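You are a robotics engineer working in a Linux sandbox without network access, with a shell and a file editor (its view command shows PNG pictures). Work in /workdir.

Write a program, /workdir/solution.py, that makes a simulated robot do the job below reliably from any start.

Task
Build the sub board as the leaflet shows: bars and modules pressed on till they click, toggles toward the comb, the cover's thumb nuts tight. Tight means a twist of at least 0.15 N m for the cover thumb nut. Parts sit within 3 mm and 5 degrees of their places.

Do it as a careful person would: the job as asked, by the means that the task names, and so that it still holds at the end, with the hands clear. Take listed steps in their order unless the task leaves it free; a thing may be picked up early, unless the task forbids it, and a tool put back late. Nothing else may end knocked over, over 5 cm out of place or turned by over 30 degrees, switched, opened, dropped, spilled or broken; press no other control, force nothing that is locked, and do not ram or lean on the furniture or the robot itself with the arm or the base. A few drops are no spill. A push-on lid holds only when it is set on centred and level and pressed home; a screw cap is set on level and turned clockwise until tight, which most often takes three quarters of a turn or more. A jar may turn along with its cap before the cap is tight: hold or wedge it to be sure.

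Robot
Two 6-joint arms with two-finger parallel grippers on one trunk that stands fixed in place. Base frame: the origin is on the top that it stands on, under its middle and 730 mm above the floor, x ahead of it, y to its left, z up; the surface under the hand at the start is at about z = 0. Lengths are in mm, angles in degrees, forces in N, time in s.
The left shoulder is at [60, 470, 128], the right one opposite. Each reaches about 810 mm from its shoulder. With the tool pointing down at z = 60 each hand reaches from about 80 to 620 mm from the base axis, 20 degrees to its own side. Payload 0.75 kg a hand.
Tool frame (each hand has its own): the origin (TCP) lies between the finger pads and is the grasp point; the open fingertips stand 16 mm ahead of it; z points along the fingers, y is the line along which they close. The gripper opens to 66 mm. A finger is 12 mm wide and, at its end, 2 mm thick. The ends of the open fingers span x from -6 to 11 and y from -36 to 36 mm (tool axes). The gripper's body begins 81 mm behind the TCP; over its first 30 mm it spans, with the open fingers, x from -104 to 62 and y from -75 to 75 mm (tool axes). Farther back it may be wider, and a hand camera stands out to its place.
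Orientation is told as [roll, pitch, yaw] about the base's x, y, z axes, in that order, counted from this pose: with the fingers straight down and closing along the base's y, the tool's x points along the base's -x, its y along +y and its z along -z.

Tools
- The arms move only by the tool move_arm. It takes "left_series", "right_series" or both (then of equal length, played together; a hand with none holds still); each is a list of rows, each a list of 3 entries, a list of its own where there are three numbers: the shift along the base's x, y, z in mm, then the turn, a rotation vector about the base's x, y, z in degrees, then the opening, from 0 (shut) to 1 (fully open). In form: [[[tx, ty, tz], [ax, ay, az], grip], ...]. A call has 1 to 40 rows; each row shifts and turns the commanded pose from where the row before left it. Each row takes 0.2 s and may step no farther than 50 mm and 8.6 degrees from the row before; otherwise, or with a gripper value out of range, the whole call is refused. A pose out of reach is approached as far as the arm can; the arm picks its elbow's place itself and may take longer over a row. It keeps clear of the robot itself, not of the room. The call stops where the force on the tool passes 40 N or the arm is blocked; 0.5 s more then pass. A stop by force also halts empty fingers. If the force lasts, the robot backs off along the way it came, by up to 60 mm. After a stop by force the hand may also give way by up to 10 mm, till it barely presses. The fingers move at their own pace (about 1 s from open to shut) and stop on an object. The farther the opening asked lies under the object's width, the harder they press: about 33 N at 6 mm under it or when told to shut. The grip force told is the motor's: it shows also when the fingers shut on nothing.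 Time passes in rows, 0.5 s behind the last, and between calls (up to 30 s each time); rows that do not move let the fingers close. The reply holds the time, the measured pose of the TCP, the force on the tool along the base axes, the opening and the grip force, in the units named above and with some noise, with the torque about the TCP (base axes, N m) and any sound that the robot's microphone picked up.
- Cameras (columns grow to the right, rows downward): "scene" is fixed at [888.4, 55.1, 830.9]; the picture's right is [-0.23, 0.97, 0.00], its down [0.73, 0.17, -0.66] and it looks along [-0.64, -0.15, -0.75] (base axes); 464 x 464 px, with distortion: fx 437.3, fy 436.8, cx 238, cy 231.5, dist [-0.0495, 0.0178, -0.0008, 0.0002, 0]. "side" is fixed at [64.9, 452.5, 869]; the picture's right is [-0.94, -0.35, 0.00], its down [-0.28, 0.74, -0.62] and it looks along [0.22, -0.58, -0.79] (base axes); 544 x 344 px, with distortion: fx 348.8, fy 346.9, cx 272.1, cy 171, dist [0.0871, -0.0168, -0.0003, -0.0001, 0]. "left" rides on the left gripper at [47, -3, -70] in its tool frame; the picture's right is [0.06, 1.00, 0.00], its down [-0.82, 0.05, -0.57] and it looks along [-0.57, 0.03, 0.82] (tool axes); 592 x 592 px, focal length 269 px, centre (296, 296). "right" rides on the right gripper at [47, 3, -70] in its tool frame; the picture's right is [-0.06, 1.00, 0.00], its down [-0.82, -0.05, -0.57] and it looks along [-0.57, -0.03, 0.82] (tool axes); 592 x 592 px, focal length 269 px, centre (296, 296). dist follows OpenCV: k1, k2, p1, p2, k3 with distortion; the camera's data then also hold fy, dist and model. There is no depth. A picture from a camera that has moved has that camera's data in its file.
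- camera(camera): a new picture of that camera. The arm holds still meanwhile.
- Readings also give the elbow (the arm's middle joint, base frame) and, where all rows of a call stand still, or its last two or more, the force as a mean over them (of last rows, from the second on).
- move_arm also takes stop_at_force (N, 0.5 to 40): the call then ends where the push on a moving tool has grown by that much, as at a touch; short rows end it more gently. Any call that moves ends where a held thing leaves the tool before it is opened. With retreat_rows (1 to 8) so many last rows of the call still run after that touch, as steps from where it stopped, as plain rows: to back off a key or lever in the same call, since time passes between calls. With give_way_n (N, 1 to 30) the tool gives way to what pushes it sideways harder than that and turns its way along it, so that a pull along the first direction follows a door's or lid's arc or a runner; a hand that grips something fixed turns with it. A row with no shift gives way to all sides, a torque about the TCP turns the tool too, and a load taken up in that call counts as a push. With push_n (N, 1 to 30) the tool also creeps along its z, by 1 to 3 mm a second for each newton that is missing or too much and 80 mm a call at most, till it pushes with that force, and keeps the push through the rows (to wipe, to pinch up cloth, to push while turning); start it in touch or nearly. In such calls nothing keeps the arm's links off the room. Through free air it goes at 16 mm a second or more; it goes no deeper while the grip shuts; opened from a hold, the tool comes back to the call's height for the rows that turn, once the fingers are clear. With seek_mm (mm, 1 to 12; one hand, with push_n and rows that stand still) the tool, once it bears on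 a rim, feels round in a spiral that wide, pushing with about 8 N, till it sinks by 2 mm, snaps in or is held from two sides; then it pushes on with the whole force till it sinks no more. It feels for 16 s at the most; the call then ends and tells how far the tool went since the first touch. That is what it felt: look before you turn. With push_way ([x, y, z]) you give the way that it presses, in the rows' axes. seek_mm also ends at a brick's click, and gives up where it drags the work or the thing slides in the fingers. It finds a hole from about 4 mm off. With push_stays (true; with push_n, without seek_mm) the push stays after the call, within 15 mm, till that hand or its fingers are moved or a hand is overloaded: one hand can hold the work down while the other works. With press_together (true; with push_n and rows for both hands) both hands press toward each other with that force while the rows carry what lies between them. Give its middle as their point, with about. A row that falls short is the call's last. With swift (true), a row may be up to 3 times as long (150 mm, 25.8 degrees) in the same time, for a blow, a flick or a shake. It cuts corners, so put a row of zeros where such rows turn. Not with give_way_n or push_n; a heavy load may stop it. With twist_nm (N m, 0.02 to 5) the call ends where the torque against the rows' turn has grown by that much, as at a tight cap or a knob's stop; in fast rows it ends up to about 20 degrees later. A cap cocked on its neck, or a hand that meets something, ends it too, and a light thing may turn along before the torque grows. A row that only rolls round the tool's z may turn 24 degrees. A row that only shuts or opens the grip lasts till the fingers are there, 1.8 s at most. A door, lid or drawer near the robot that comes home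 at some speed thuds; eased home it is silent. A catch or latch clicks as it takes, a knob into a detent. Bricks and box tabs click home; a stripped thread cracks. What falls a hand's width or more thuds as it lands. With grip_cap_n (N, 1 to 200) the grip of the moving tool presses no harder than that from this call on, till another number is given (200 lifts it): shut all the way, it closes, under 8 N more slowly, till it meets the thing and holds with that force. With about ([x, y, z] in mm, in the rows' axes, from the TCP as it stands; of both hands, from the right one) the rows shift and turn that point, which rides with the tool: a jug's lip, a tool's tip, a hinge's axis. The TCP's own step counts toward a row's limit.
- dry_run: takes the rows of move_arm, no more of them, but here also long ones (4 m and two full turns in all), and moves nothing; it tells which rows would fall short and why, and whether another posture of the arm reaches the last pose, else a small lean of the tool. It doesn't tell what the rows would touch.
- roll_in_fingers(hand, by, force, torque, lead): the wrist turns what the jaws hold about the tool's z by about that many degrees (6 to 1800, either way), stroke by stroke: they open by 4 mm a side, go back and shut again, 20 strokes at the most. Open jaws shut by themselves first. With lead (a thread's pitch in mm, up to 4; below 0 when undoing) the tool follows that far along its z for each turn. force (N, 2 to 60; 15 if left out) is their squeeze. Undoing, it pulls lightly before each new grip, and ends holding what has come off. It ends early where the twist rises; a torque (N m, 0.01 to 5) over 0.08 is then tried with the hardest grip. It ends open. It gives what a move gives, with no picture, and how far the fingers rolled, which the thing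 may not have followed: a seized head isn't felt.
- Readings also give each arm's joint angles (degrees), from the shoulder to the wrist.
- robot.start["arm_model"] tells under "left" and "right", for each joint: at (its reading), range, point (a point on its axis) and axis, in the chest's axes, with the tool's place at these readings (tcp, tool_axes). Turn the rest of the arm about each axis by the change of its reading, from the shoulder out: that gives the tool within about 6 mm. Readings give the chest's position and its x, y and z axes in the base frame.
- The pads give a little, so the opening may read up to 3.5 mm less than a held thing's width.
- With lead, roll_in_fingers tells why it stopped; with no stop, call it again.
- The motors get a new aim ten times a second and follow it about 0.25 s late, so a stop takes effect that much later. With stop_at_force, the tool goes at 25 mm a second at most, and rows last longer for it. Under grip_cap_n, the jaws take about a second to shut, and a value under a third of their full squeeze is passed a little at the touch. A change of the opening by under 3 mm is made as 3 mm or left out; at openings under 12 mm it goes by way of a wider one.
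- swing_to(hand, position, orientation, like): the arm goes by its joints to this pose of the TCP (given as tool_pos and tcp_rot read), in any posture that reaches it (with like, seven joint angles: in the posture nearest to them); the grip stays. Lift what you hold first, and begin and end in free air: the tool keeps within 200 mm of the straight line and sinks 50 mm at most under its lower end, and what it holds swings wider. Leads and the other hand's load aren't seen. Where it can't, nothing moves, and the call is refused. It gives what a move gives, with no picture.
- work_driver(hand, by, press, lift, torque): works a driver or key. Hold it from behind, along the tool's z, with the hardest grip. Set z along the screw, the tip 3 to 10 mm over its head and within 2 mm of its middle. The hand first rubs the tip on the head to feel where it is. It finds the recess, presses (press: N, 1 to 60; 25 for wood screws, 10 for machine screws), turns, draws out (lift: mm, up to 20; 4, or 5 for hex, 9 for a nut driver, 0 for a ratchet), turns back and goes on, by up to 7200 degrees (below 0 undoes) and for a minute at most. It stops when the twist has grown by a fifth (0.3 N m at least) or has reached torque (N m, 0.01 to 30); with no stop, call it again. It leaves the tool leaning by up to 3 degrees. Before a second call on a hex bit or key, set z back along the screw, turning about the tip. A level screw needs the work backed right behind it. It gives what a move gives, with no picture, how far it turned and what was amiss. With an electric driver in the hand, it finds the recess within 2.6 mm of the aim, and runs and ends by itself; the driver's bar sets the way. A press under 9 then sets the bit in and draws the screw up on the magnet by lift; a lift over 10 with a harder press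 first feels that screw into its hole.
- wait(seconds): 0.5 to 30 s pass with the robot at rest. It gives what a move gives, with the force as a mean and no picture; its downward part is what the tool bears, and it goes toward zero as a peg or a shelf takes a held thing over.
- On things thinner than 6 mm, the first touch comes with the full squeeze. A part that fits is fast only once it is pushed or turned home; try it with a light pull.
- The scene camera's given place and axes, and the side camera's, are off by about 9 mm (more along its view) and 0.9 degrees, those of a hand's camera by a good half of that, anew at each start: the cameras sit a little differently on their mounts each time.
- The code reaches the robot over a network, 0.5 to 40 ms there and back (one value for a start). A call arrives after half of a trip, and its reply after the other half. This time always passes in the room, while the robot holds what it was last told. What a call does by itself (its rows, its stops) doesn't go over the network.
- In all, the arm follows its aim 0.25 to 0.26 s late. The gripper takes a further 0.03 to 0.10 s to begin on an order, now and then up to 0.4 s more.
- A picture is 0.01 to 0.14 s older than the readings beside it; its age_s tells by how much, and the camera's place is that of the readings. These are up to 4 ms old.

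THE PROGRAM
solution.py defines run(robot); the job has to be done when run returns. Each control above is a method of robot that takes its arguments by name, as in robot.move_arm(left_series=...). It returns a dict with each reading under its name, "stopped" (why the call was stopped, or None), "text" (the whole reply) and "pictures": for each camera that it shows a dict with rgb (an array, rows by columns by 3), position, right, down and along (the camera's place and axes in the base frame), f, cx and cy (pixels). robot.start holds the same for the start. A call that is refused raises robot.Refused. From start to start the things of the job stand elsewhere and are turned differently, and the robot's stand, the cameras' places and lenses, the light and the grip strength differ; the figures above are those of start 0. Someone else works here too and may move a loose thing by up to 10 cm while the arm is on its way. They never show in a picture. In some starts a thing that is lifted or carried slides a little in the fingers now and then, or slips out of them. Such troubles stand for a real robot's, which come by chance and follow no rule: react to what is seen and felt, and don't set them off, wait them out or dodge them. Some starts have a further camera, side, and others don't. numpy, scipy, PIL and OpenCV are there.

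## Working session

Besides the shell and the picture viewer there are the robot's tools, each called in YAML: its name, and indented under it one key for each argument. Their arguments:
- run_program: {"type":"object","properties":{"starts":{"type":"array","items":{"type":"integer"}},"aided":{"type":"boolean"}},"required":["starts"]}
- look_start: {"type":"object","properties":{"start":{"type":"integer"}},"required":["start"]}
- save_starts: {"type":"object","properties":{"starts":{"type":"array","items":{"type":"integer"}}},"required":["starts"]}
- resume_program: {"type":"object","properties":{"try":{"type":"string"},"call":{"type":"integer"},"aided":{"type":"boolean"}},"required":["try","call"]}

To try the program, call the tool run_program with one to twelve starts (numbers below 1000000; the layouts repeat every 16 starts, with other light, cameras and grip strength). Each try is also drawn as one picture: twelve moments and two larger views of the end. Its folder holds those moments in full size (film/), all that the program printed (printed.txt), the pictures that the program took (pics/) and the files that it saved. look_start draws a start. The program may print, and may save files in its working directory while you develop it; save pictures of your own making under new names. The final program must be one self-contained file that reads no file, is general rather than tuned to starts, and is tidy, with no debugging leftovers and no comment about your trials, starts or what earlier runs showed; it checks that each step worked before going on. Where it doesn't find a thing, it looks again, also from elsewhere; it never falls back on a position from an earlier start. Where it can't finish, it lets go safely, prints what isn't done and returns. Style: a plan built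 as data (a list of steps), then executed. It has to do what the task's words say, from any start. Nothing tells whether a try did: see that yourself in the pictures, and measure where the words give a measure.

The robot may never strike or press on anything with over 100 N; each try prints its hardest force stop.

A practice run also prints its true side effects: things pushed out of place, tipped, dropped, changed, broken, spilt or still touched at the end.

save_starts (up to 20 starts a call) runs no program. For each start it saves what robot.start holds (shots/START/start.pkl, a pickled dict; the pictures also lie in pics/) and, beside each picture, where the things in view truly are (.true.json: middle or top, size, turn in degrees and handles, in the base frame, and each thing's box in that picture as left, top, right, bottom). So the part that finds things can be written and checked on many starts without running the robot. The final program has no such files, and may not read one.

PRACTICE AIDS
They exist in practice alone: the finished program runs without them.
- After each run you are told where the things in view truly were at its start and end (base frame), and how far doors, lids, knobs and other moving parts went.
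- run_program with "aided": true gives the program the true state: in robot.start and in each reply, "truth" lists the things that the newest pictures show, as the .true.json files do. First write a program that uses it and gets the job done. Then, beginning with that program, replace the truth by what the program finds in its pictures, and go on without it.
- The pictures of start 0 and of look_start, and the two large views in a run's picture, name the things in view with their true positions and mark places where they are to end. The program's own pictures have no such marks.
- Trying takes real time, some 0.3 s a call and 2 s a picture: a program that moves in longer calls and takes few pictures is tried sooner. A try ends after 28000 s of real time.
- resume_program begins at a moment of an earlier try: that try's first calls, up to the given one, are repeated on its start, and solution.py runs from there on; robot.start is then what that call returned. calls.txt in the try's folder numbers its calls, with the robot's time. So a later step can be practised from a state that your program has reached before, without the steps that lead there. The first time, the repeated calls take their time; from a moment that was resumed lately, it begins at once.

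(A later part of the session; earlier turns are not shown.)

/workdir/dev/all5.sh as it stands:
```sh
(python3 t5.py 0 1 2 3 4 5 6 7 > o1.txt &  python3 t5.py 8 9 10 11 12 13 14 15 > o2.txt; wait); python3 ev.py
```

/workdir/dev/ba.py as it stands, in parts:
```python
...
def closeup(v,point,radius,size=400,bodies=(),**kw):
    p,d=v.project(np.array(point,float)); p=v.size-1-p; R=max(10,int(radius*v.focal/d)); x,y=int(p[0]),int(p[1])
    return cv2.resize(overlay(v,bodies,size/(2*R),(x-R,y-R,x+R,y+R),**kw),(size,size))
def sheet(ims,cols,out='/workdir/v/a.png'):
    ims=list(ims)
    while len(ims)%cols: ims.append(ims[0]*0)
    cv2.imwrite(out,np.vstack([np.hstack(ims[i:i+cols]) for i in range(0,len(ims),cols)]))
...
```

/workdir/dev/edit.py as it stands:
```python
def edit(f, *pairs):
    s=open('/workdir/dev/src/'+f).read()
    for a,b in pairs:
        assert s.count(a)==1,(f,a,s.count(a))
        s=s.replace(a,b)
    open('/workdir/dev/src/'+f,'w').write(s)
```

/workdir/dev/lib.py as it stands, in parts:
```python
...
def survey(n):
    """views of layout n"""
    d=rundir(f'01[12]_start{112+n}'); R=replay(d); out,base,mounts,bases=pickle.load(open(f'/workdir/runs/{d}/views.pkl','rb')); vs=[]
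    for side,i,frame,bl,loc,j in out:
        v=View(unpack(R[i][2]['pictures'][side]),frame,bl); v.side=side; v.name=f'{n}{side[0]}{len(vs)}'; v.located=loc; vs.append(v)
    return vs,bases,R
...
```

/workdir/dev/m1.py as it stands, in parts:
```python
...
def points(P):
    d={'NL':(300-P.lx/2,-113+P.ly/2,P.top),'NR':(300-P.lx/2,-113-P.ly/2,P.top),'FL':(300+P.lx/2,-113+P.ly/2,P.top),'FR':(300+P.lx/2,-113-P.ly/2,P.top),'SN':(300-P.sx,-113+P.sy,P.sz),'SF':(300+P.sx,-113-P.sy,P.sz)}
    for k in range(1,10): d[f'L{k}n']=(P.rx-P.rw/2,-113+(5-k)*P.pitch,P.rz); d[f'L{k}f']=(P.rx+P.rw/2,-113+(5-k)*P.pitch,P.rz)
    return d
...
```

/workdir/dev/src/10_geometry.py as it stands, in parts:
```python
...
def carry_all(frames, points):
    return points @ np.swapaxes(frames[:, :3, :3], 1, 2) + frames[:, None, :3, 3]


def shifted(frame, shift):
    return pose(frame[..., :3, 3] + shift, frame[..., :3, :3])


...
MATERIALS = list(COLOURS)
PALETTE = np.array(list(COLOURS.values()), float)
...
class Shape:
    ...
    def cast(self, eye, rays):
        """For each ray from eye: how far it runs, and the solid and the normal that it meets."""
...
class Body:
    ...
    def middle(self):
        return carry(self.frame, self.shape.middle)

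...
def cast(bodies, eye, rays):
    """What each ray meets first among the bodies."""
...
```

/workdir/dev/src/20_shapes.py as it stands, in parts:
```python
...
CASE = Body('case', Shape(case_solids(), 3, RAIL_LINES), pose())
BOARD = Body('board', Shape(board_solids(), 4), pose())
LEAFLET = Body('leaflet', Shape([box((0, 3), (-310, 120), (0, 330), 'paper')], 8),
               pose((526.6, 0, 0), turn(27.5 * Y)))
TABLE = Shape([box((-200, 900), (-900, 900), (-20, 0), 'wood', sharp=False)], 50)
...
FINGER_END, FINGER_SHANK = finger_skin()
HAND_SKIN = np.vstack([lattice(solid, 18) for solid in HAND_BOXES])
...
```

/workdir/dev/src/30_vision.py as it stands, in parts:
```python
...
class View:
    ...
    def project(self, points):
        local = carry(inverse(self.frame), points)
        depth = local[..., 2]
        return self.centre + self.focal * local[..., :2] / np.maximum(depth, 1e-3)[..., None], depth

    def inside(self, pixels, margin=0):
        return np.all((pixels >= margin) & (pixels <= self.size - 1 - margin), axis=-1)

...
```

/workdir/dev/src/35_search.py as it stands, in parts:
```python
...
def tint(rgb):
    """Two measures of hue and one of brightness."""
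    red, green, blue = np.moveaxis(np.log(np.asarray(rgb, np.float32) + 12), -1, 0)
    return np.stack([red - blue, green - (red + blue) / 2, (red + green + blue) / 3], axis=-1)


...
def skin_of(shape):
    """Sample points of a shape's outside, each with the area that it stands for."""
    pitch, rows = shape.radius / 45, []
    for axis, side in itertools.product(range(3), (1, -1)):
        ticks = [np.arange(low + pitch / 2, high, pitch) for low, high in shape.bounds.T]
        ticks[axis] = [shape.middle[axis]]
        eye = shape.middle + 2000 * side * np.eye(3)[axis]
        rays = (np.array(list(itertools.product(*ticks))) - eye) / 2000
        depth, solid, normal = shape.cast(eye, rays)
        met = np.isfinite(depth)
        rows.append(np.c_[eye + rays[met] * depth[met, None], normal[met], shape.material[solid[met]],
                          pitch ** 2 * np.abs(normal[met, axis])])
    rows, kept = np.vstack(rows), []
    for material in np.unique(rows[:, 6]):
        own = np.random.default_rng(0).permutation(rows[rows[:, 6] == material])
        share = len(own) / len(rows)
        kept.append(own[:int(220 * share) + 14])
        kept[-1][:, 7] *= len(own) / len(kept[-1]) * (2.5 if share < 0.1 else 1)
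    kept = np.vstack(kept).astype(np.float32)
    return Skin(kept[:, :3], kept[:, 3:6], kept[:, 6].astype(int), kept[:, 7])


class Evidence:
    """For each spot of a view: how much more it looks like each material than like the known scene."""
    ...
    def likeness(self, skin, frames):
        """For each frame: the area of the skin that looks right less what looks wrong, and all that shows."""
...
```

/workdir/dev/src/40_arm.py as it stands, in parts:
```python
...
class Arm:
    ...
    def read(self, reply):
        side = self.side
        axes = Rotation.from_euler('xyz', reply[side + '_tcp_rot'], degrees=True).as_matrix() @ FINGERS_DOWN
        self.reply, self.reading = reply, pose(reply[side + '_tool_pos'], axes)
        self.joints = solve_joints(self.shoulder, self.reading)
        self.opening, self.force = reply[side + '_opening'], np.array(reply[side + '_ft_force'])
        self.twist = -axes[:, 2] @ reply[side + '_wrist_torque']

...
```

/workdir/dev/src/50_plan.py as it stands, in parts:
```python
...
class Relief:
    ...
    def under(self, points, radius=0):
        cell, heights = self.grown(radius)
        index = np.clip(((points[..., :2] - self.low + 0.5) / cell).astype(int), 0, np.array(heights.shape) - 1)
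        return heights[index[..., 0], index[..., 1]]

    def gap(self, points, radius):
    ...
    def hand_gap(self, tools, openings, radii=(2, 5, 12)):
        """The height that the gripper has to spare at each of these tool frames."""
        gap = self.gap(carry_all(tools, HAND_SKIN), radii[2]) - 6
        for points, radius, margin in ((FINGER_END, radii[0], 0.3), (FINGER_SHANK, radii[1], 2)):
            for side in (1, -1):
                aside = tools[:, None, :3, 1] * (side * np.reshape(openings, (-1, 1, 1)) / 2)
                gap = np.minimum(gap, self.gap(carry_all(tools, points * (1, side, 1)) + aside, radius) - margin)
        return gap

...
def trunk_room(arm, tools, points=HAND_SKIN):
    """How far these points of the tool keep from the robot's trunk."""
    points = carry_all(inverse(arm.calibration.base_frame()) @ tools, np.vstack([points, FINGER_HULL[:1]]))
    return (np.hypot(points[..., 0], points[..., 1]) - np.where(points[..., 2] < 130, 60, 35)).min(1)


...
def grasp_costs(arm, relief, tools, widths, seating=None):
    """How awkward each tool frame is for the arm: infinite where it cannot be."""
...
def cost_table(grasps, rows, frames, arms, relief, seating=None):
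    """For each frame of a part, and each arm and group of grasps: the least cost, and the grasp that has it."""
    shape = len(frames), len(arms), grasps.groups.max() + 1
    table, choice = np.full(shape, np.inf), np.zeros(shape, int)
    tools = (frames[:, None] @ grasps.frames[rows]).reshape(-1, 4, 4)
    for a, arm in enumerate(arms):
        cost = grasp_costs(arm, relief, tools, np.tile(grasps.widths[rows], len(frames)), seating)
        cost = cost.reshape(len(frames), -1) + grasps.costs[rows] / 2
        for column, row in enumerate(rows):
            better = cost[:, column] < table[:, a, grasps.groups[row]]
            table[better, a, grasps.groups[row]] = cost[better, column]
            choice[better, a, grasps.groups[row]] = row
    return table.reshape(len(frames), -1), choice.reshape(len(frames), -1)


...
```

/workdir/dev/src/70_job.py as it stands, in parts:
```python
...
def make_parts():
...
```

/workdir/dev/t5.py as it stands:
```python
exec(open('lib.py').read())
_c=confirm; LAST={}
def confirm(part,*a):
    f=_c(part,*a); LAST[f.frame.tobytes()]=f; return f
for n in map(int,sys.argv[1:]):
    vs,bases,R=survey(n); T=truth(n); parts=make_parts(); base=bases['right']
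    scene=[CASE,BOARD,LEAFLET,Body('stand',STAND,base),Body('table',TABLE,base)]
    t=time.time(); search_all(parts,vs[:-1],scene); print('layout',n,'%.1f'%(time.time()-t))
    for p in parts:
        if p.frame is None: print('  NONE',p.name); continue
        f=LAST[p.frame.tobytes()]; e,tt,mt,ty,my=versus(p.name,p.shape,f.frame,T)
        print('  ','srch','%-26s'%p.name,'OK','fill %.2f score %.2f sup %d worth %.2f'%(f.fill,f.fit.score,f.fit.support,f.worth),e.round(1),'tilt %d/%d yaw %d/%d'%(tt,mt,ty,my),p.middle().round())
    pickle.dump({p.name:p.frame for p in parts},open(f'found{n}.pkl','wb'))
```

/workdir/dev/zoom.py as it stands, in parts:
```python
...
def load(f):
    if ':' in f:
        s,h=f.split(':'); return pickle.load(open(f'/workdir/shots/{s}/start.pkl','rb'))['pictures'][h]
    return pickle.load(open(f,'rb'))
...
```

```bash
cd /workdir/dev; cat > y5.py <<'E'
from lib import *
for n in range(16):
    F=pickle.load(open(f'found_old/found{n}.pkl','rb')); G=pickle.load(open(f'found{n}.pkl','rb'))
    print(n,[k for k in F if F[k] is None],[k for k in G if G[k] is None],[(k,F[k][:3,3].round(),F[k][2,2].round(1)) for k in G if G[k] is None and F[k] is not None])
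E
python3 y5.py; grep " bar " o1.txt o2.txt | cut -c10-130
```

```text
0 [] [] []
1 [] ['earth bar'] [('earth bar', array([ 483., -156.,   15.]), np.float64(1.0))]
2 [] ['earth bar', 'neutral bar'] [('earth bar', array([ 483., -156.,   15.]), np.float64(1.0)), ('neutral bar', array([483., -70.,  15.]), np.float64(1.0))]
3 [] ['neutral bar'] [('neutral bar', array([483., -70.,  15.]), np.float64(1.0))]
4 [] [] []
5 [] [] []
6 [] [] []
7 ['cable entry 0'] ['cable entry 0'] []
8 [] ['neutral bar'] [('neutral bar', array([483., -70.,  15.]), np.float64(1.0))]
9 [] [] []
10 [] [] []
11 ['cover thumb nut 0'] ['cable entry 0'] [('cable entry 0', array([ 151., -343.,    2.]), np.float64(-0.0))]
12 [] ['earth bar'] [('earth bar', array([ 483., -156.,   15.]), np.float64(1.0))]
13 [] [] []
14 [] [] []
15 ['cover thumb nut 0'] ['earth bar', 'cover thumb nut 0'] [('earth bar', array([ 483., -156.,   15.]), np.float64(1.0))]
 srch earth bar                  OK fill 0.62 score 0.73 sup 217 worth 1.04 [-0.8 -0.1 -0. ] tilt 90/89 yaw 37/-143 [ 478
 srch neutral bar                OK fill 0.73 score 0.73 sup 188 worth 1.09 [-0.8 -0.6  0. ] tilt 90/90 yaw -9/-8 [473. -
 srch neutral bar                OK fill 0.66 score 0.80 sup 184 worth 1.13 [ 0.5 -0.5  0.2] tilt 90/89 yaw 106/-74 [438.
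 srch earth bar                  OK fill 0.68 score 0.69 sup 226 worth 1.03 [ 0.3 -0.4 -0. ] tilt 90/89 yaw 106/106 [ 475
 srch earth bar                  OK fill 0.76 score 0.75 sup 198 worth 1.13 [ 0.1  0.5 -0.3] tilt 90/89 yaw 171/-9 [ 471.
 srch neutral bar                OK fill 0.70 score 0.76 sup 286 worth 1.10 [-0.4  0.1 -0.3] tilt 90/90 yaw -94/85 [ 473.
 srch earth bar                  OK fill 0.86 score 0.77 sup 114 worth 1.20 [ 0.  -0.8  0.8] tilt 90/87 yaw -16/-16 [ 351
 srch neutral bar                OK fill 0.82 score 0.78 sup 209 worth 1.19 [-0.2 -0.4  0.1] tilt 90/89 yaw -2/-1 [ 442. 
 srch earth bar                  OK fill 0.70 score 0.69 sup 297 worth 1.04 [-0.1  0.1 -0.4] tilt 90/90 yaw -31/148 [ 441
 srch neutral bar                OK fill 0.54 score 0.73 sup 154 worth 1.01 [-0.5 -0.1  0.1] tilt 90/89 yaw 33/-146 [472.
 srch earth bar                  OK fill 0.71 score 0.67 sup 317 worth 1.02 [-0.4 -0.  -0.2] tilt 90/90 yaw -92/88 [ 460.
 srch neutral bar                OK fill 0.66 score 0.66 sup 237 worth 0.99 [-0.6 -0.  -0.3] tilt 90/89 yaw -87/93 [501. 
 srch earth bar                  OK fill 0.08 score 0.70 sup 307 worth 0.74 [-0.  -0.2  0.4] tilt 0/0 yaw -90/-89 [ 483. 
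 srch earth bar                  OK fill 0.78 score 0.75 sup 224 worth 1.13 [-0.1  0.1 -0.3] tilt 90/89 yaw -35/145 [ 442
 srch neutral bar                OK fill 0.69 score 0.80 sup 205 worth 1.14 [-0.2 -0.1  0. ] tilt 90/89 yaw 148/-31 [449.
 srch earth bar                  OK fill 0.07 score 0.69 sup 340 worth 0.72 [-0.5 -0.   0.9] tilt 0/0 yaw -90/-89 [ 482. 
 srch neutral bar                OK fill 0.77 score 0.72 sup 282 worth 1.11 [-0.6 -0.  -0.1] tilt 90/90 yaw -115/65 [416.
 srch earth bar                  OK fill 0.58 score 0.73 sup 214 worth 1.02 [ 0.3 -0.3 -0.5] tilt 90/89 yaw 85/-95 [490. 
 srch neutral bar                OK fill 0.77 score 0.71 sup 155 worth 1.09 [ 0.1 -0.4 -0.1] tilt 90/91 yaw 5/5 [462.  -1
 srch neutral bar                OK fill 0.68 score 0.71 sup 239 worth 1.05 [ 0.  -0.7  0. ] tilt 90/89 yaw -22/158 [ 440
 srch earth bar                  OK fill 0.58 score 0.69 sup 187 worth 0.98 [ 0.1  0.5 -0.3] tilt 90/89 yaw 99/-80 [ 485.
 srch neutral bar                OK fill 0.70 score 0.72 sup 243 worth 1.07 [ 0.8 -0.3 -0.5] tilt 90/89 yaw 66/64 [484. -
 srch earth bar                  OK fill 0.08 score 0.71 sup 295 worth 0.75 [ 0.  -0.2  0.1] tilt 0/0 yaw -90/-89 [ 483. 
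 srch neutral bar                OK fill 0.65 score 0.76 sup 200 worth 1.09 [ 0.2 -0.5  0.1] tilt 90/89 yaw 11/-169 [452.
 srch neutral bar                OK fill 0.77 score 0.74 sup 215 worth 1.12 [0.2 0.4 0.1] tilt 90/90 yaw 176/-3 [438. -11
```

```bash
cd /workdir/dev; cat > y6.py <<'E'
from lib import *
ims=[]
for n,name in ((1,'earth bar'),(2,'neutral bar'),(12,'earth bar'),(8,'neutral bar')):
    vs,bases,R=survey(n); F=pickle.load(open(f'found_old/found{n}.pkl','rb')); parts=make_parts()
    for p in parts: p.frame=F[p.name]
    part=[p for p in parts if p.name==name][0]; scene=[CASE,BOARD,LEAFLET,Body('table',TABLE,bases['right'])]+[p for p in parts if p is not part and p.frame is not None]
    k=0
    for v in vs[:-1]:
        px,dep=v.project(part.middle())
        if not v.inside(px,10) or dep>330: continue
        e=Evidence(v,scene); h=cast([part],v.eye,e.rays); t=tint(cv2.resize(v.rgb,tuple(e.size),interpolation=cv2.INTER_AREA)).reshape(-1,3); s=''
        for mat in np.unique(h.material[h.material>=0]):
            for nm,sel in (('T',h.normal[:,2]>.7),('S',h.normal[:,2]<.3)):
                rows=np.flatnonzero((h.material==mat)&sel&(h.depth<e.depth)&e.open)
                if len(rows)>12: s+=' %s%s %d %s o%.2f'%(MATERIALS[mat],nm,len(rows),np.round(np.median(t[rows],0)-tint(PALETTE[mat]),2),e.odds[mat,rows].mean())
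        r,a=e.likeness(skin_of(part.shape),part.frame[None])
        if a[0]>100:
            print(v.name,int(dep),'%.2f'%(r[0]/a[0]),re.sub(' +',' ',s))
            if k<2: ims.append(closeup(v,part.middle(),45,330,[],scene=scene,r=.6)); k+=1
sheet(ims,4)
E
python3 y6.py | cut -c1-220
```

```text
1r4 261 0.11  steelT 26 [ 0.32 0.02 -0.4 ] o-0.67 brassT 58 [-0.06 -0.05 0.02] o0.48 brassS 40 [-0.05 0.27 -0.58] o0.06 greenT 56 [ 0.08 -0.1 -0.42] o0.84 greenS 175 [ 0.17 -0.08 -0.82] o0.78
1r5 261 0.15  greenT 24 [ 0.11 -0.05 -0.48] o0.24 greenS 66 [ 0.27 -0.15 -0.75] o0.32
2l2 255 0.01  steelT 31 [ 0.42 0.01 -0.5 ] o-0.82 brassT 68 [-0.05 -0.09 -0.02] o0.30 brassS 48 [-0.32 -0.2 -0.63] o-0.31 blueT 74 [ 0.4 -0.03 -0.74] o0.58 blueS 187 [ 0.58 -0.05 -0.94] o0.33
2r4 264 0.08  steelT 38 [ 0.28 0.02 -0.52] o-0.56 brassT 73 [-0.18 -0.09 -0.09] o0.18 brassS 45 [-0.75 -0.21 -0.66] o-0.69 blueT 74 [ 0.06 -0.01 -0.58] o0.72 blueS 144 [ 0.14 -0.04 -0.92] o0.92
12r4 262 0.29  steelT 27 [ 0.32 0.01 -0.46] o-0.68 brassT 55 [-0.08 -0.07 -0.06] o0.56 brassS 40 [ 0.01 0.26 -0.67] o0.05 greenT 66 [ 0.08 -0.09 -0.49] o0.71 greenS 164 [ 0.14 -0.01 -0.72] o0.84
8l2 243 -0.03  steelT 34 [ 0.3 0.03 -0.43] o-0.99 brassT 62 [-0.13 -0.08 -0.02] o0.48 brassS 41 [-0.22 -0.14 -0.6 ] o0.04 blueT 83 [ 0.38 -0.02 -0.76] o0.26 blueS 175 [ 0.38 -0.04 -0.91] o0.61
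8r4 266 0.14  steelT 36 [ 0.33 0.03 -0.43] o-0.62 brassT 67 [-0.1 -0.06 -0.01] o0.41 brassS 49 [-0.53 -0.18 -0.59] o-0.31 blueT 68 [ 0.14 0.01 -0.39] o0.88 blueS 162 [ 0.2 -0.03 -0.76] o0.94
```

View /workdir/v/a.png

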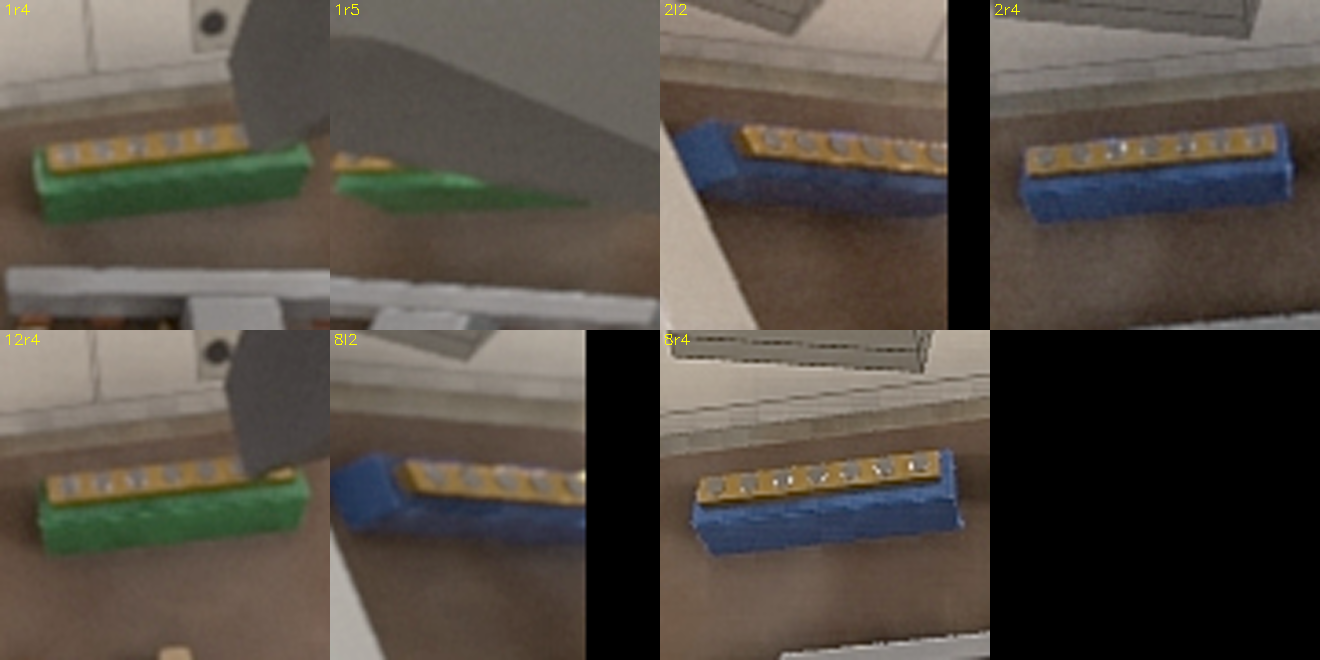

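```bash
cd /workdir/dev; python3 - <<'E'
from edit import edit
edit('35_search.py',
('''        share = len(own) / len(rows)
        kept.append(own[:int(220 * share) + 14])
        kept[-1][:, 7] *= len(own) / len(kept[-1]) * (2.5 if share < 0.1 else 1)
''','''        share = len(own) / len(rows)
        if share > 0.1 or MATERIALS[int(material)] not in ('steel', 'grey'):
            kept.append(own[:int(220 * share) + 14])
            kept[-1][:, 7] *= len(own) / len(kept[-1]) * (2.5 if share < 0.1 else 1)
'''),
('''"""Sample points of a shape's outside, each with the area that it stands for."""''','''"""Sample points of a shape's outside, but for its screws, each with the area that it stands for."""'''))
E
python3 y6.py | cut -c1-20; time bash all5.sh | grep -v "^[0-9]* other nut" | sed 's/[0-9]* other nut.*//'
```

```text
1r4 261 0.35  steelT
1r5 261 0.15  greenT
2l2 255 0.19  steelT
2r4 264 0.30  steelT
12r4 262 0.51  steel
8l2 243 0.20  steelT
8r4 266 0.38  steelT
layout 0 47.6; 
layout 1 55.9; 1   NONE earth bar
1    srch cable entry 0              OK fill 0.81 score 0.56 sup 34 worth 0.96 [2.9 0.3 3.4] tilt 0/19 yaw -89/91 [ 135. -197.   15.]
layout 2 58.0; 2   NONE earth bar
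layout 3 45.8; 
layout 4 49.7; 
layout 5 49.0; 
layout 6 51.7; 
layout 7 45.0; 7   NONE cable entry 0
layout 8 47.3; 
layout 9 51.9; 
layout 10 52.4; 
layout 11 52.1; 11   NONE cable entry 0
11    srch cable entry 1              OK fill 0.88 score 0.59 sup 57 worth 0.94 [ 0.8 -1.2 -3.9] tilt 90/90 yaw -104/-104 [ 162. -345.    2.]
layout 12 44.4; 
layout 13 40.7; 13    srch cable entry 0              OK fill 0.82 score 0.43 sup 90 worth 0.84 [-0.7  0.7  1.4] tilt 0/179 yaw 63/63 [ 141. -351.   13.]
layout 14 46.5; 
layout 15 55.8; 15   NONE cover thumb nut 0
switch 16 [0.44 0.69] [0.52  0.775]
breaker 96 [0.23 0.62] [0.52 0.8 ]
module 16 [0.6  0.74] [0.69 0.79]
cover 16 [0.81 0.6 ] [0.85 0.72]
bar 30 [0.23 0.61] [0.665 0.715]
busbar 16 [0.63 0.7 ] [0.71 0.78]
entry 43 [0.69 0.47] [0.79 0.67]
nut 15 [0.42 0.54] [0.55 0.64]
real	6m44.599s
user	13m4.380s
sys	0m4.467s
```

```bash
cd /workdir/dev; (/usr/bin/time -v python3 t12.py 10 2>&1 | grep -v "^\s[A-Z]" ; ) | head -20; python3 - <<'E'
import resource,subprocess,sys,time
for cmd in (['t12.py','3'],['t5.py','3']):
    t=time.time(); p=subprocess.Popen(['python3']+cmd,stdout=subprocess.PIPE); o=p.stdout.read().decode(); _,_,ru=__import__('os').wait4(p.pid,0)
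    print(cmd,ru.ru_maxrss//1024,'MB',round(time.time()-t)); print(o[:900] if 't12' in cmd[0] else '')
E
```

```text
bash: line 235: /usr/bin/time: No such file or directory
['t12.py', '3'] 856 MB 108
layout 3
  earth bar    r p3 0>0 [ 120 -140] | r p6 44>45 [ 120 -240] | r p0 44>45 [ 120 -140] | r p0 0>0 G

['t5.py', '3'] 339 MB 30
```

```bash
cd /workdir/dev; python3 - <<'E'
from edit import edit
edit('50_plan.py',
('''        cost = grasp_costs(arm, relief, tools, np.tile(grasps.widths[rows], len(frames)), seating)
''','''        cost = np.concatenate([grasp_costs(arm, relief, tools[first:first + 500], widths[first:first + 500], seating)
                               for first in range(0, len(tools) + 1, 500)])
'''),
('''    tools = (frames[:, None] @ grasps.frames[rows]).reshape(-1, 4, 4)
''','''    tools, widths = (frames[:, None] @ grasps.frames[rows]).reshape(-1, 4, 4), np.tile(grasps.widths[rows], len(frames))
'''))
E
python3 -m cProfile -o /tmp/prof t12.py 10 | head; python3 -c "
import pstats; pstats.Stats('/tmp/prof').sort_stats('tottime').print_stats(10)" | tail -16 | cut -c1-150; sed -n 18,60p src/10_geometry.py; python3 -c "
from lib import *; print(len(HAND_SKIN),len(FINGER_END),len(FINGER_SHANK))"
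```

```text
layout 10
  neutral bar  MOVE blank module l p0 0>0 [120  60] | l p4 44>44 [ 120 -140] | r p0 29>59 [ 270 -470] | r p0 0>0 G
   Ordered by: internal time
   List reduced from 2316 to 10 due to restriction <10>

   ncalls  tottime  percall  cumtime  percall filename:lineno(function)
    72884   25.208    0.000   42.378    0.001 /workdir/dev/src/50_plan.py:46(under)
    77289   21.669    0.000   21.863    0.000 /workdir/dev/src/10_geometry.py:45(carry_all)
     4567    5.655    0.001   11.864    0.003 /workdir/dev/src/50_plan.py:77(trunk_room)
    13631    4.892    0.000   65.738    0.005 /workdir/dev/src/50_plan.py:55(hand_gap)
     2860    3.226    0.001    3.226    0.001 {dilate}
    72722    2.740    0.000   45.288    0.001 /workdir/dev/src/50_plan.py:51(gap)
   152445    2.590    0.000    2.590    0.000 {method 'reduce' of 'numpy.ufunc' objects}
   136349    1.815    0.000    1.815    0.000 {method 'astype' of 'numpy.ndarray' objects}
    10186    1.541    0.000    2.508    0.000 /workdir/dev/src/40_arm.py:32(solve_joints)


def unit(v):
    v = np.asarray(v, float)
    return v / np.maximum(np.linalg.norm(v, axis=-1, keepdims=True), 1e-12)


def turn(rotvec):
    return Rotation.from_rotvec(np.asarray(rotvec, float), degrees=True).as_matrix()


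def rotvec(matrix):
    return Rotation.from_matrix(matrix).as_rotvec(degrees=True)


def pose(place=(0, 0, 0), axes=np.eye(3)):
    result = np.zeros(np.broadcast_shapes(np.shape(place)[:-1], np.shape(axes)[:-2]) + (4, 4))
    result[..., :3, :3], result[..., :3, 3], result[..., 3, 3] = axes, place, 1
    return result


def inverse(frame):
    return pose(-frame[:3, :3].T @ frame[:3, 3], frame[:3, :3].T)


def carry(frame, points):
    return np.asarray(points, float) @ frame[:3, :3].T + frame[:3, 3]


def carry_all(frames, points):
    return points @ np.swapaxes(frames[:, :3, :3], 1, 2) + frames[:, None, :3, 3]


def shifted(frame, shift):
    return pose(frame[..., :3, 3] + shift, frame[..., :3, :3])


def nudged(frame, step):
    """The frame shifted by step[:3] and turned about its own origin by step[3:]."""
    return pose(frame[:3, 3] + step[:3], turn(step[3:]) @ frame[:3, :3])


def offset(frame, start):
    """The step that nudges start to frame."""
    return np.r_[frame[:3, 3] - start[:3, 3], rotvec(frame[:3, :3] @ start[:3, :3].T)]
350 56 48
```

```bash
cd /workdir/dev; python3 - <<'E'
from edit import edit
edit('10_geometry.py',
('''    return points @ np.swapaxes(frames[:, :3, :3], 1, 2) + frames[:, None, :3, 3]
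''','''    columns = np.c_[points, np.ones(len(points))].T.astype(np.float32)
    carried = frames[:, :3].reshape(-1, 4).astype(np.float32) @ columns
    return carried.reshape(len(frames), 3, len(points)).swapaxes(1, 2)
'''))
edit('50_plan.py',
('''        index = np.clip(((points[..., :2] - self.low + 0.5) / cell).astype(int), 0, np.array(heights.shape) - 1)
        return heights[index[..., 0], index[..., 1]]
''','''        x, y = (np.clip((points[..., k] - float(self.low[k] - 0.5)) / cell, 0, size - 1).astype(np.int32)
                for k, size in enumerate(heights.shape))
        return heights.take(x * heights.shape[1] + y)
'''),
('''                aside = tools[:, None, :3, 1] * (side * np.reshape(openings, (-1, 1, 1)) / 2)
                gap = np.minimum(gap, self.gap(carry_all(tools, points * (1, side, 1)) + aside, radius) - margin)
''','''                fingers = shifted(tools, tools[:, :3, 1] * (side * np.reshape(openings, (-1, 1)) / 2))
                gap = np.minimum(gap, self.gap(carry_all(fingers, points * (1, side, 1)), radius) - margin)
'''),
('''    return (np.hypot(points[..., 0], points[..., 1]) - np.where(points[..., 2] < 130, 60, 35)).min(1)
''','''    return (np.sqrt(points[..., 0] ** 2 + points[..., 1] ** 2) - 35 - np.float32(25) * (points[..., 2] < 130)).min(1)
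'''))
E
python3 - <<'E'
import os,subprocess,sys,time
ps=[(c,time.time(),subprocess.Popen(['python3']+c,stdout=subprocess.PIPE,cwd='/workdir/dev')) for c in (['t5.py','3'],['t12.py','10','3'])]
for cmd,t,p in ps:
    o=p.stdout.read().decode(); _,_,ru=os.wait4(p.pid,0)
    print(cmd,ru.ru_maxrss//1024,'MB',round(ru.ru_utime)); print(o[:900] if 't12' in cmd[0] else o[:30])
E
head -16 src/10_geometry.py
```

```text
['t5.py', '3'] 333 MB 43
layout 3 49.8
   srch main swi
['t12.py', '10', '3'] 186 MB 131
layout 10
  neutral bar  MOVE blank module l p0 0>0 [120  60] | l p4 44>44 [ 120 -140] | r p0 29>59 [ 270 -470] | r p0 0>0 G
layout 3
  earth bar    r p3 0>0 [ 120 -140] | r p3 45>45 [ 120 -240] | r p0 44>45 [ 120 -140] | r p0 0>0 G

import contextlib
import functools
import itertools
from collections import namedtuple

import cv2
import numpy as np
from scipy.spatial import ConvexHull
from scipy.spatial.transform import Rotation

# ----------------------------------------------------------------------------------------------
# Poses: 4 x 4 matrices, in mm and degrees
# ----------------------------------------------------------------------------------------------
X, Y, Z = np.eye(3)
RAD = np.pi / 180
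```

run_program:
  starts: [1,2,7,10,11,12,13,15]
  aided: true

```text
start 1: the program ran to its end; ended at 3366 s after 1505 calls; force stops 2, the hardest at 43 N; side effects: none; picture: runs/021_start1/film.png
truly, at the start (base frame, mm): comb busbar middle [435.0, -159.0, 29.0], turned -96.0 degrees; cable entry middle [132.0, -197.0, 12.0], turned -89.0 degrees; cable entry middle [163.0, -330.0, 12.0], turned 158.0 degrees; cable entry middle [237.0, -509.0, 27.0], turned 80.0 degrees; sub board cover middle [408.0, -373.0, 43.0], turned -90.0 degrees; main switch middle [496.0, 194.0, 33.0], turned 1.0 degrees; earth leakage breaker middle [408.0, 112.0, 55.0], turned -90.0 degrees; twenty five amp breaker middle [263.0, 152.0, 55.0], turned -90.0 degrees; twenty amp breaker middle [263.0, 277.0, 55.0], turned -90.0 degrees; twenty amp breaker middle [263.0, 87.0, 55.0], turned -90.0 degrees; ten amp breaker middle [408.0, 272.0, 55.0], turned -90.0 degrees; six amp breaker middle [263.0, 215.0, 55.0], turned -90.0 degrees; blank module middle [448.0, 37.0, 51.0], turned -90.0 degrees; earth bar middle [483.0, -156.0, 28.0], turned -90.0 degrees; neutral bar middle [437.0, -21.0, 22.0], turned 106.0 degrees; cover thumb nut middle [221.0, -257.0, 24.0], turned 48.0 degrees
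truly, at the end (base frame, mm): comb busbar middle [244.0, -112.0, 73.0], turned -90.0 degrees; cable entry middle [377.0, -148.0, 35.0], turned -90.0 degrees; cable entry middle [376.0, -92.0, 38.0], turned -90.0 degrees; cable entry middle [377.0, -37.0, 35.0], turned -90.0 degrees; sub board cover middle [494.0, -333.0, 43.0], turned -83.0 degrees; main switch middle [288.0, -21.0, 61.0], turned -90.0 degrees; earth leakage breaker middle [288.0, -57.0, 61.0], turned -90.0 degrees; twenty five amp breaker middle [288.0, -83.0, 61.0], turned -90.0 degrees; twenty amp breaker middle [288.0, -101.0, 61.0], turned -90.0 degrees; twenty amp breaker middle [288.0, -119.0, 61.0], turned -90.0 degrees; ten amp breaker middle [288.0, -137.0, 61.0], turned -90.0 degrees; six amp breaker middle [288.0, -155.0, 61.0], turned -90.0 degrees; blank module middle [288.0, -173.0, 57.0], turned -90.0 degrees; earth bar middle [348.0, -49.0, 32.0], turned -90.0 degrees; neutral bar middle [348.0, -135.0, 32.0], turned 90.0 degrees; cover thumb nut middle [221.0, -257.0, 24.0], turned 49.0 degrees
Not done: sub board cover, cover thumb nut, cover thumb nut, last check of the first thumb nut. Stopped at the first of them: it takes too long.

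start 2: the program ran to its end; ended at 1666 s after 1067 calls; force stops 0; side effects: none; picture: runs/021_start2/film.png
truly, at the start (base frame, mm): comb busbar middle [426.0, -163.0, 30.0], turned -90.0 degrees; cable entry middle [236.0, -300.0, 27.0], turned 117.0 degrees; cable entry middle [181.0, -571.0, 12.0], turned 158.0 degrees; cable entry middle [215.0, -516.0, 27.0], turned -159.0 degrees; sub board cover middle [408.0, -423.0, 43.0], turned -90.0 degrees; main switch middle [491.0, 135.0, 33.0], turned -45.0 degrees; earth leakage breaker middle [408.0, 62.0, 55.0], turned -90.0 degrees; twenty five amp breaker middle [263.0, 102.0, 55.0], turned -90.0 degrees; twenty amp breaker middle [263.0, 227.0, 55.0], turned -90.0 degrees; twenty amp breaker middle [263.0, 37.0, 55.0], turned -90.0 degrees; ten amp breaker middle [408.0, 222.0, 55.0], turned -90.0 degrees; six amp breaker middle [263.0, 165.0, 55.0], turned -90.0 degrees; blank module middle [448.0, -13.0, 51.0], turned -90.0 degrees; earth bar middle [483.0, -206.0, 28.0], turned -90.0 degrees; neutral bar middle [483.0, -120.0, 28.0], turned -90.0 degrees; cover thumb nut middle [135.0, -244.0, 9.0], turned 1.0 degrees
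truly, at the end (base frame, mm): comb busbar middle [243.0, -161.0, 74.0], turned -90.0 degrees; cable entry middle [376.0, -87.0, 37.0], turned 90.0 degrees; cable entry middle [376.0, -198.0, 37.0], turned 90.0 degrees; cable entry middle [376.0, -143.0, 38.0], turned -90.0 degrees; sub board cover middle [286.0, -142.0, 76.0], turned -90.0 degrees; main switch middle [287.0, -70.0, 62.0], turned -90.0 degrees; earth leakage breaker middle [287.0, -107.0, 62.0], turned -90.0 degrees; twenty five amp breaker middle [287.0, -134.0, 62.0], turned -90.0 degrees; twenty amp breaker middle [288.0, -170.0, 62.0], turned -90.0 degrees; twenty amp breaker middle [287.0, -152.0, 62.0], turned -90.0 degrees; ten amp breaker middle [288.0, -188.0, 62.0], turned -90.0 degrees; six amp breaker middle [288.0, -206.0, 62.0], turned -90.0 degrees; blank module middle [288.0, -224.0, 58.0], turned 90.0 degrees; earth bar middle [348.0, -100.0, 34.0], turned -90.0 degrees; neutral bar middle [348.0, -186.0, 34.0], turned -90.0 degrees; cover thumb nut middle [353.0, -243.0, 100.0], turned -155.0 degrees

start 7: the program ran to its end; ended at 2166 s after 1314 calls; force stops 3, the hardest at 41 N; side effects: none; picture: runs/021_start7/film.png
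truly, at the start (base frame, mm): comb busbar middle [427.0, -113.0, 30.0], turned -90.0 degrees; cable entry middle [153.0, -161.0, 12.0], turned -73.0 degrees; cable entry middle [149.0, -305.0, 12.0], turned 61.0 degrees; cable entry middle [173.0, -404.0, 20.0], turned 7.0 degrees; sub board cover middle [408.0, -373.0, 43.0], turned -90.0 degrees; main switch middle [408.0, 197.0, 55.0], turned -90.0 degrees; earth leakage breaker middle [479.0, 111.0, 33.0], turned 34.0 degrees; twenty five amp breaker middle [263.0, 152.0, 55.0], turned -90.0 degrees; twenty amp breaker middle [263.0, 277.0, 55.0], turned -90.0 degrees; twenty amp breaker middle [263.0, 87.0, 55.0], turned -90.0 degrees; ten amp breaker middle [408.0, 272.0, 55.0], turned -90.0 degrees; six amp breaker middle [263.0, 215.0, 55.0], turned -90.0 degrees; blank module middle [448.0, 37.0, 51.0], turned -90.0 degrees; earth bar middle [460.0, -192.0, 22.0], turned -92.0 degrees; neutral bar middle [502.0, -22.0, 22.0], turned -87.0 degrees; cover thumb nut middle [243.0, -305.0, 24.0], turned 92.0 degrees
truly, at the end (base frame, mm): comb busbar middle [243.0, -111.0, 74.0], turned -90.0 degrees; cable entry middle [376.0, -93.0, 38.0], turned 90.0 degrees; cable entry middle [375.0, -38.0, 37.0], turned 90.0 degrees; cable entry middle [376.0, -148.0, 37.0], turned 90.0 degrees; sub board cover middle [287.0, -93.0, 76.0], turned -91.0 degrees; main switch middle [287.0, -21.0, 62.0], turned -90.0 degrees; earth leakage breaker middle [287.0, -57.0, 62.0], turned -90.0 degrees; twenty five amp breaker middle [287.0, -84.0, 62.0], turned -90.0 degrees; twenty amp breaker middle [287.0, -102.0, 62.0], turned -90.0 degrees; twenty amp breaker middle [287.0, -120.0, 62.0], turned -90.0 degrees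; ten amp breaker middle [287.0, -138.0, 62.0], turned -90.0 degrees; six amp breaker middle [287.0, -156.0, 62.0], turned -90.0 degrees; blank module middle [287.0, -174.0, 58.0], turned -90.0 degrees; earth bar middle [347.0, -50.0, 34.0], turned -90.0 degrees; neutral bar middle [347.0, -136.0, 34.0], turned -90.0 degrees; cover thumb nut middle [352.0, -193.0, 100.0], turned 99.0 degrees

start 10: the program ran to its end; ended at 1976 s after 1261 calls; force stops 0; side effects: none; picture: runs/021_start10/film.png
truly, at the start (base frame, mm): comb busbar middle [426.0, -130.0, 22.0], turned 97.0 degrees; cable entry middle [127.0, -164.0, 12.0], turned 62.0 degrees; cable entry middle [132.0, -330.0, 12.0], turned -137.0 degrees; cable entry middle [228.0, -435.0, 27.0], turned -144.0 degrees; sub board cover middle [408.0, -323.0, 43.0], turned -90.0 degrees; main switch middle [339.0, 212.0, 55.0], turned 0.0 degrees; earth leakage breaker middle [474.0, 163.0, 33.0], turned 83.0 degrees; twenty five amp breaker middle [263.0, 202.0, 55.0], turned -90.0 degrees; twenty amp breaker middle [263.0, 327.0, 55.0], turned -90.0 degrees; twenty amp breaker middle [263.0, 137.0, 55.0], turned -90.0 degrees; ten amp breaker middle [408.0, 322.0, 55.0], turned -90.0 degrees; six amp breaker middle [263.0, 265.0, 55.0], turned -90.0 degrees; blank module middle [448.0, 87.0, 51.0], turned -90.0 degrees; earth bar middle [483.0, -106.0, 28.0], turned -90.0 degrees; neutral bar middle [417.0, -16.0, 22.0], turned -115.0 degrees; cover thumb nut middle [163.0, -249.0, 9.0], turned 10.0 degrees
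truly, at the end (base frame, mm): cable entry middle [376.0, 12.0, 37.0], turned 90.0 degrees; cable entry middle [376.0, -97.0, 37.0], turned -90.0 degrees; cable entry middle [376.0, -43.0, 38.0], turned -90.0 degrees; sub board cover middle [287.0, -42.0, 76.0], turned -91.0 degrees; main switch middle [287.0, 29.0, 62.0], turned -90.0 degrees; earth leakage breaker middle [287.0, -7.0, 62.0], turned -90.0 degrees; twenty five amp breaker middle [288.0, -34.0, 62.0], turned -90.0 degrees; twenty amp breaker middle [288.0, -70.0, 62.0], turned -90.0 degrees; twenty amp breaker middle [287.0, -52.0, 62.0], turned -90.0 degrees; ten amp breaker middle [287.0, -88.0, 62.0], turned -90.0 degrees; six amp breaker middle [287.0, -106.0, 62.0], turned -90.0 degrees; blank module middle [287.0, -124.0, 58.0], turned -90.0 degrees; earth bar middle [348.0, 0.0, 34.0], turned -90.0 degrees; neutral bar middle [348.0, -86.0, 34.0], turned -90.0 degrees; cover thumb nut middle [221.0, 57.0, 98.0], turned 28.0 degrees; cover thumb nut middle [353.0, -143.0, 100.0], turned -165.0 degrees

start 11: the program ran to its end; ended at 2607 s after 1456 calls; force stops 35, the hardest at 66 N; side effects: none; picture: runs/021_start11/film.png
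truly, at the start (base frame, mm): comb busbar middle [427.0, -63.0, 30.0], turned -90.0 degrees; cable entry middle [161.0, -294.0, 6.0], turned -104.0 degrees; cable entry middle [233.0, -475.0, 20.0], turned 85.0 degrees; cable entry middle [190.0, -398.0, 27.0], turned -123.0 degrees; sub board cover middle [408.0, -323.0, 43.0], turned -90.0 degrees; main switch middle [502.0, 242.0, 33.0], turned 5.0 degrees; earth leakage breaker middle [408.0, 162.0, 55.0], turned -90.0 degrees; twenty five amp breaker middle [263.0, 202.0, 55.0], turned -90.0 degrees; twenty amp breaker middle [263.0, 327.0, 55.0], turned -90.0 degrees; twenty amp breaker middle [263.0, 137.0, 55.0], turned -90.0 degrees; ten amp breaker middle [408.0, 322.0, 55.0], turned -90.0 degrees; six amp breaker middle [263.0, 265.0, 55.0], turned -90.0 degrees; blank module middle [448.0, 87.0, 51.0], turned -90.0 degrees; earth bar middle [490.0, -43.0, 22.0], turned 85.0 degrees; neutral bar middle [462.0, 49.0, 22.0], turned 5.0 degrees; cover thumb nut middle [261.0, -205.0, 24.0], turned -28.0 degrees
truly, at the end (base frame, mm): comb busbar middle [251.0, 189.0, 80.0], turned -83.0 degrees; cable entry middle [383.0, 222.0, 43.0], turned -83.0 degrees; cable entry middle [389.0, 168.0, 43.0], turned -83.0 degrees; cable entry middle [376.0, 277.0, 43.0], turned -83.0 degrees; sub board cover middle [296.0, 210.0, 83.0], turned -83.0 degrees; main switch middle [285.0, 283.0, 69.0], turned -83.0 degrees; earth leakage breaker middle [290.0, 247.0, 69.0], turned -82.0 degrees; twenty five amp breaker middle [293.0, 220.0, 69.0], turned -83.0 degrees; twenty amp breaker middle [298.0, 185.0, 69.0], turned -83.0 degrees; twenty amp breaker middle [296.0, 203.0, 69.0], turned -83.0 degrees; ten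 amp breaker middle [300.0, 167.0, 69.0], turned -83.0 degrees; six amp breaker middle [303.0, 149.0, 69.0], turned -83.0 degrees; blank module middle [305.0, 131.0, 65.0], turned -83.0 degrees; earth bar middle [349.0, 262.0, 40.0], turned 97.0 degrees; neutral bar middle [359.0, 176.0, 40.0], turned 97.0 degrees; cover thumb nut middle [216.0, 302.0, 106.0], turned -10.0 degrees
Not done: cover thumb nut, cover thumb nut, last check of the first thumb nut. Stopped at the first of them: the nut is not on its stud.

start 12: the program ran to its end; ended at 2388 s after 1315 calls; force stops 77, the hardest at 72 N; side effects: none; picture: runs/021_start12/film.png
truly, at the start (base frame, mm): comb busbar middle [412.0, -69.0, 22.0], turned 91.0 degrees; cable entry middle [220.0, -248.0, 27.0], turned -127.0 degrees; cable entry middle [286.0, -383.0, 27.0], turned -29.0 degrees; cable entry middle [238.0, -403.0, 27.0], turned -67.0 degrees; sub board cover middle [463.0, -438.0, 40.0], turned -168.0 degrees; main switch middle [408.0, 197.0, 55.0], turned -90.0 degrees; earth leakage breaker middle [408.0, 112.0, 55.0], turned -90.0 degrees; twenty five amp breaker middle [263.0, 152.0, 55.0], turned -90.0 degrees; twenty amp breaker middle [263.0, 277.0, 55.0], turned -90.0 degrees; twenty amp breaker middle [263.0, 87.0, 55.0], turned -90.0 degrees; ten amp breaker middle [408.0, 272.0, 55.0], turned -90.0 degrees; six amp breaker middle [263.0, 215.0, 55.0], turned -90.0 degrees; blank module middle [448.0, 37.0, 51.0], turned -90.0 degrees; earth bar middle [483.0, -156.0, 28.0], turned -90.0 degrees; neutral bar middle [440.0, -274.0, 22.0], turned -22.0 degrees; cover thumb nut middle [141.0, -358.0, 9.0], turned -73.0 degrees
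truly, at the end (base frame, mm): cable entry middle [529.0, 171.0, 43.0], turned -117.0 degrees; cable entry middle [504.0, 122.0, 43.0], turned 63.0 degrees; cable entry middle [479.0, 73.0, 43.0], turned 63.0 degrees; sub board cover middle [424.0, 162.0, 83.0], turned -117.0 degrees; main switch middle [457.0, 226.0, 69.0], turned -117.0 degrees; earth leakage breaker middle [441.0, 194.0, 69.0], turned -117.0 degrees; twenty five amp breaker middle [429.0, 170.0, 69.0], turned -117.0 degrees; twenty amp breaker middle [412.0, 138.0, 69.0], turned -117.0 degrees; twenty amp breaker middle [421.0, 154.0, 69.0], turned -117.0 degrees; ten amp breaker middle [404.0, 122.0, 69.0], turned -117.0 degrees; six amp breaker middle [396.0, 106.0, 69.0], turned -117.0 degrees; blank module middle [388.0, 89.0, 65.0], turned -117.0 degrees; earth bar middle [498.0, 173.0, 40.0], turned -117.0 degrees; neutral bar middle [459.0, 96.0, 40.0], turned 63.0 degrees; cover thumb nut middle [411.0, 281.0, 106.0], turned 96.0 degrees; cover thumb nut middle [171.0, -412.0, 9.0], turned 104.0 degrees
Not done: cover thumb nut, cover thumb nut, last check of the first thumb nut. Stopped at the first of them: the way is blocked.

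start 13: the program ran to its end; ended at 1823 s after 1195 calls; force stops 0; side effects: none; picture: runs/021_start13/film.png
truly, at the start (base frame, mm): comb busbar middle [413.0, -103.0, 23.0], turned 102.0 degrees; cable entry middle [142.0, -302.0, 12.0], turned 63.0 degrees; cable entry middle [159.0, -174.0, 12.0], turned 11.0 degrees; cable entry middle [231.0, -336.0, 27.0], turned -147.0 degrees; sub board cover middle [408.0, -323.0, 43.0], turned -90.0 degrees; main switch middle [408.0, 247.0, 55.0], turned -90.0 degrees; earth leakage breaker middle [408.0, 162.0, 55.0], turned -90.0 degrees; twenty five amp breaker middle [263.0, 202.0, 55.0], turned -90.0 degrees; twenty amp breaker middle [263.0, 327.0, 55.0], turned -90.0 degrees; twenty amp breaker middle [263.0, 137.0, 55.0], turned -90.0 degrees; ten amp breaker middle [408.0, 322.0, 55.0], turned -90.0 degrees; six amp breaker middle [263.0, 265.0, 55.0], turned -90.0 degrees; blank module middle [448.0, 87.0, 51.0], turned -90.0 degrees; earth bar middle [485.0, -127.0, 22.0], turned 99.0 degrees; neutral bar middle [483.0, -32.0, 22.0], turned 66.0 degrees; cover thumb nut middle [283.0, -204.0, 24.0], turned 175.0 degrees
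truly, at the end (base frame, mm): comb busbar middle [243.0, -62.0, 74.0], turned -89.0 degrees; cable entry middle [376.0, 12.0, 37.0], turned 90.0 degrees; cable entry middle [376.0, -43.0, 38.0], turned 90.0 degrees; cable entry middle [376.0, -98.0, 37.0], turned -90.0 degrees; sub board cover middle [286.0, -44.0, 76.0], turned -90.0 degrees; main switch middle [287.0, 29.0, 62.0], turned -90.0 degrees; earth leakage breaker middle [287.0, -8.0, 62.0], turned -90.0 degrees; twenty five amp breaker middle [287.0, -34.0, 62.0], turned -90.0 degrees; twenty amp breaker middle [287.0, -70.0, 62.0], turned -90.0 degrees; twenty amp breaker middle [287.0, -52.0, 62.0], turned -90.0 degrees; ten amp breaker middle [287.0, -88.0, 62.0], turned -90.0 degrees; six amp breaker middle [287.0, -106.0, 62.0], turned -90.0 degrees; blank module middle [287.0, -124.0, 58.0], turned -90.0 degrees; earth bar middle [347.0, 0.0, 34.0], turned 90.0 degrees; neutral bar middle [348.0, -86.0, 34.0], turned 90.0 degrees; cover thumb nut middle [221.0, 57.0, 98.0], turned 99.0 degrees

start 15: the program ran to its end; ended at 1866 s after 1210 calls; force stops 0; side effects: none; picture: runs/021_start15/film.png
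truly, at the start (base frame, mm): comb busbar middle [426.0, -113.0, 30.0], turned -90.0 degrees; cable entry middle [155.0, -316.0, 12.0], turned 91.0 degrees; cable entry middle [158.0, -180.0, 12.0], turned -96.0 degrees; cable entry middle [187.0, -385.0, 27.0], turned -56.0 degrees; sub board cover middle [408.0, -373.0, 43.0], turned -90.0 degrees; main switch middle [476.0, 184.0, 33.0], turned 15.0 degrees; earth leakage breaker middle [408.0, 112.0, 55.0], turned -90.0 degrees; twenty five amp breaker middle [263.0, 152.0, 55.0], turned -90.0 degrees; twenty amp breaker middle [263.0, 277.0, 55.0], turned -90.0 degrees; twenty amp breaker middle [263.0, 87.0, 55.0], turned -90.0 degrees; ten amp breaker middle [408.0, 272.0, 55.0], turned -90.0 degrees; six amp breaker middle [263.0, 215.0, 55.0], turned -90.0 degrees; blank module middle [448.0, 37.0, 51.0], turned -90.0 degrees; earth bar middle [483.0, -156.0, 28.0], turned -90.0 degrees; neutral bar middle [438.0, -11.0, 22.0], turned 176.0 degrees; cover thumb nut middle [203.0, -530.0, 12.0], turned -6.0 degrees
truly, at the end (base frame, mm): comb busbar middle [242.0, -112.0, 74.0], turned -90.0 degrees; cable entry middle [376.0, -38.0, 37.0], turned 90.0 degrees; cable entry middle [376.0, -94.0, 38.0], turned -90.0 degrees; cable entry middle [376.0, -148.0, 37.0], turned -90.0 degrees; sub board cover middle [286.0, -93.0, 76.0], turned -90.0 degrees; main switch middle [287.0, -21.0, 62.0], turned -90.0 degrees; earth leakage breaker middle [287.0, -57.0, 62.0], turned -90.0 degrees; twenty five amp breaker middle [287.0, -84.0, 62.0], turned -90.0 degrees; twenty amp breaker middle [287.0, -102.0, 62.0], turned -90.0 degrees; twenty amp breaker middle [287.0, -120.0, 62.0], turned -90.0 degrees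; ten amp breaker middle [287.0, -138.0, 62.0], turned -90.0 degrees; six amp breaker middle [287.0, -156.0, 62.0], turned -90.0 degrees; blank module middle [287.0, -174.0, 58.0], turned -90.0 degrees; earth bar middle [348.0, -50.0, 34.0], turned -91.0 degrees; neutral bar middle [348.0, -136.0, 34.0], turned -90.0 degrees; cover thumb nut middle [353.0, -193.0, 100.0], turned 91.0 degrees
```

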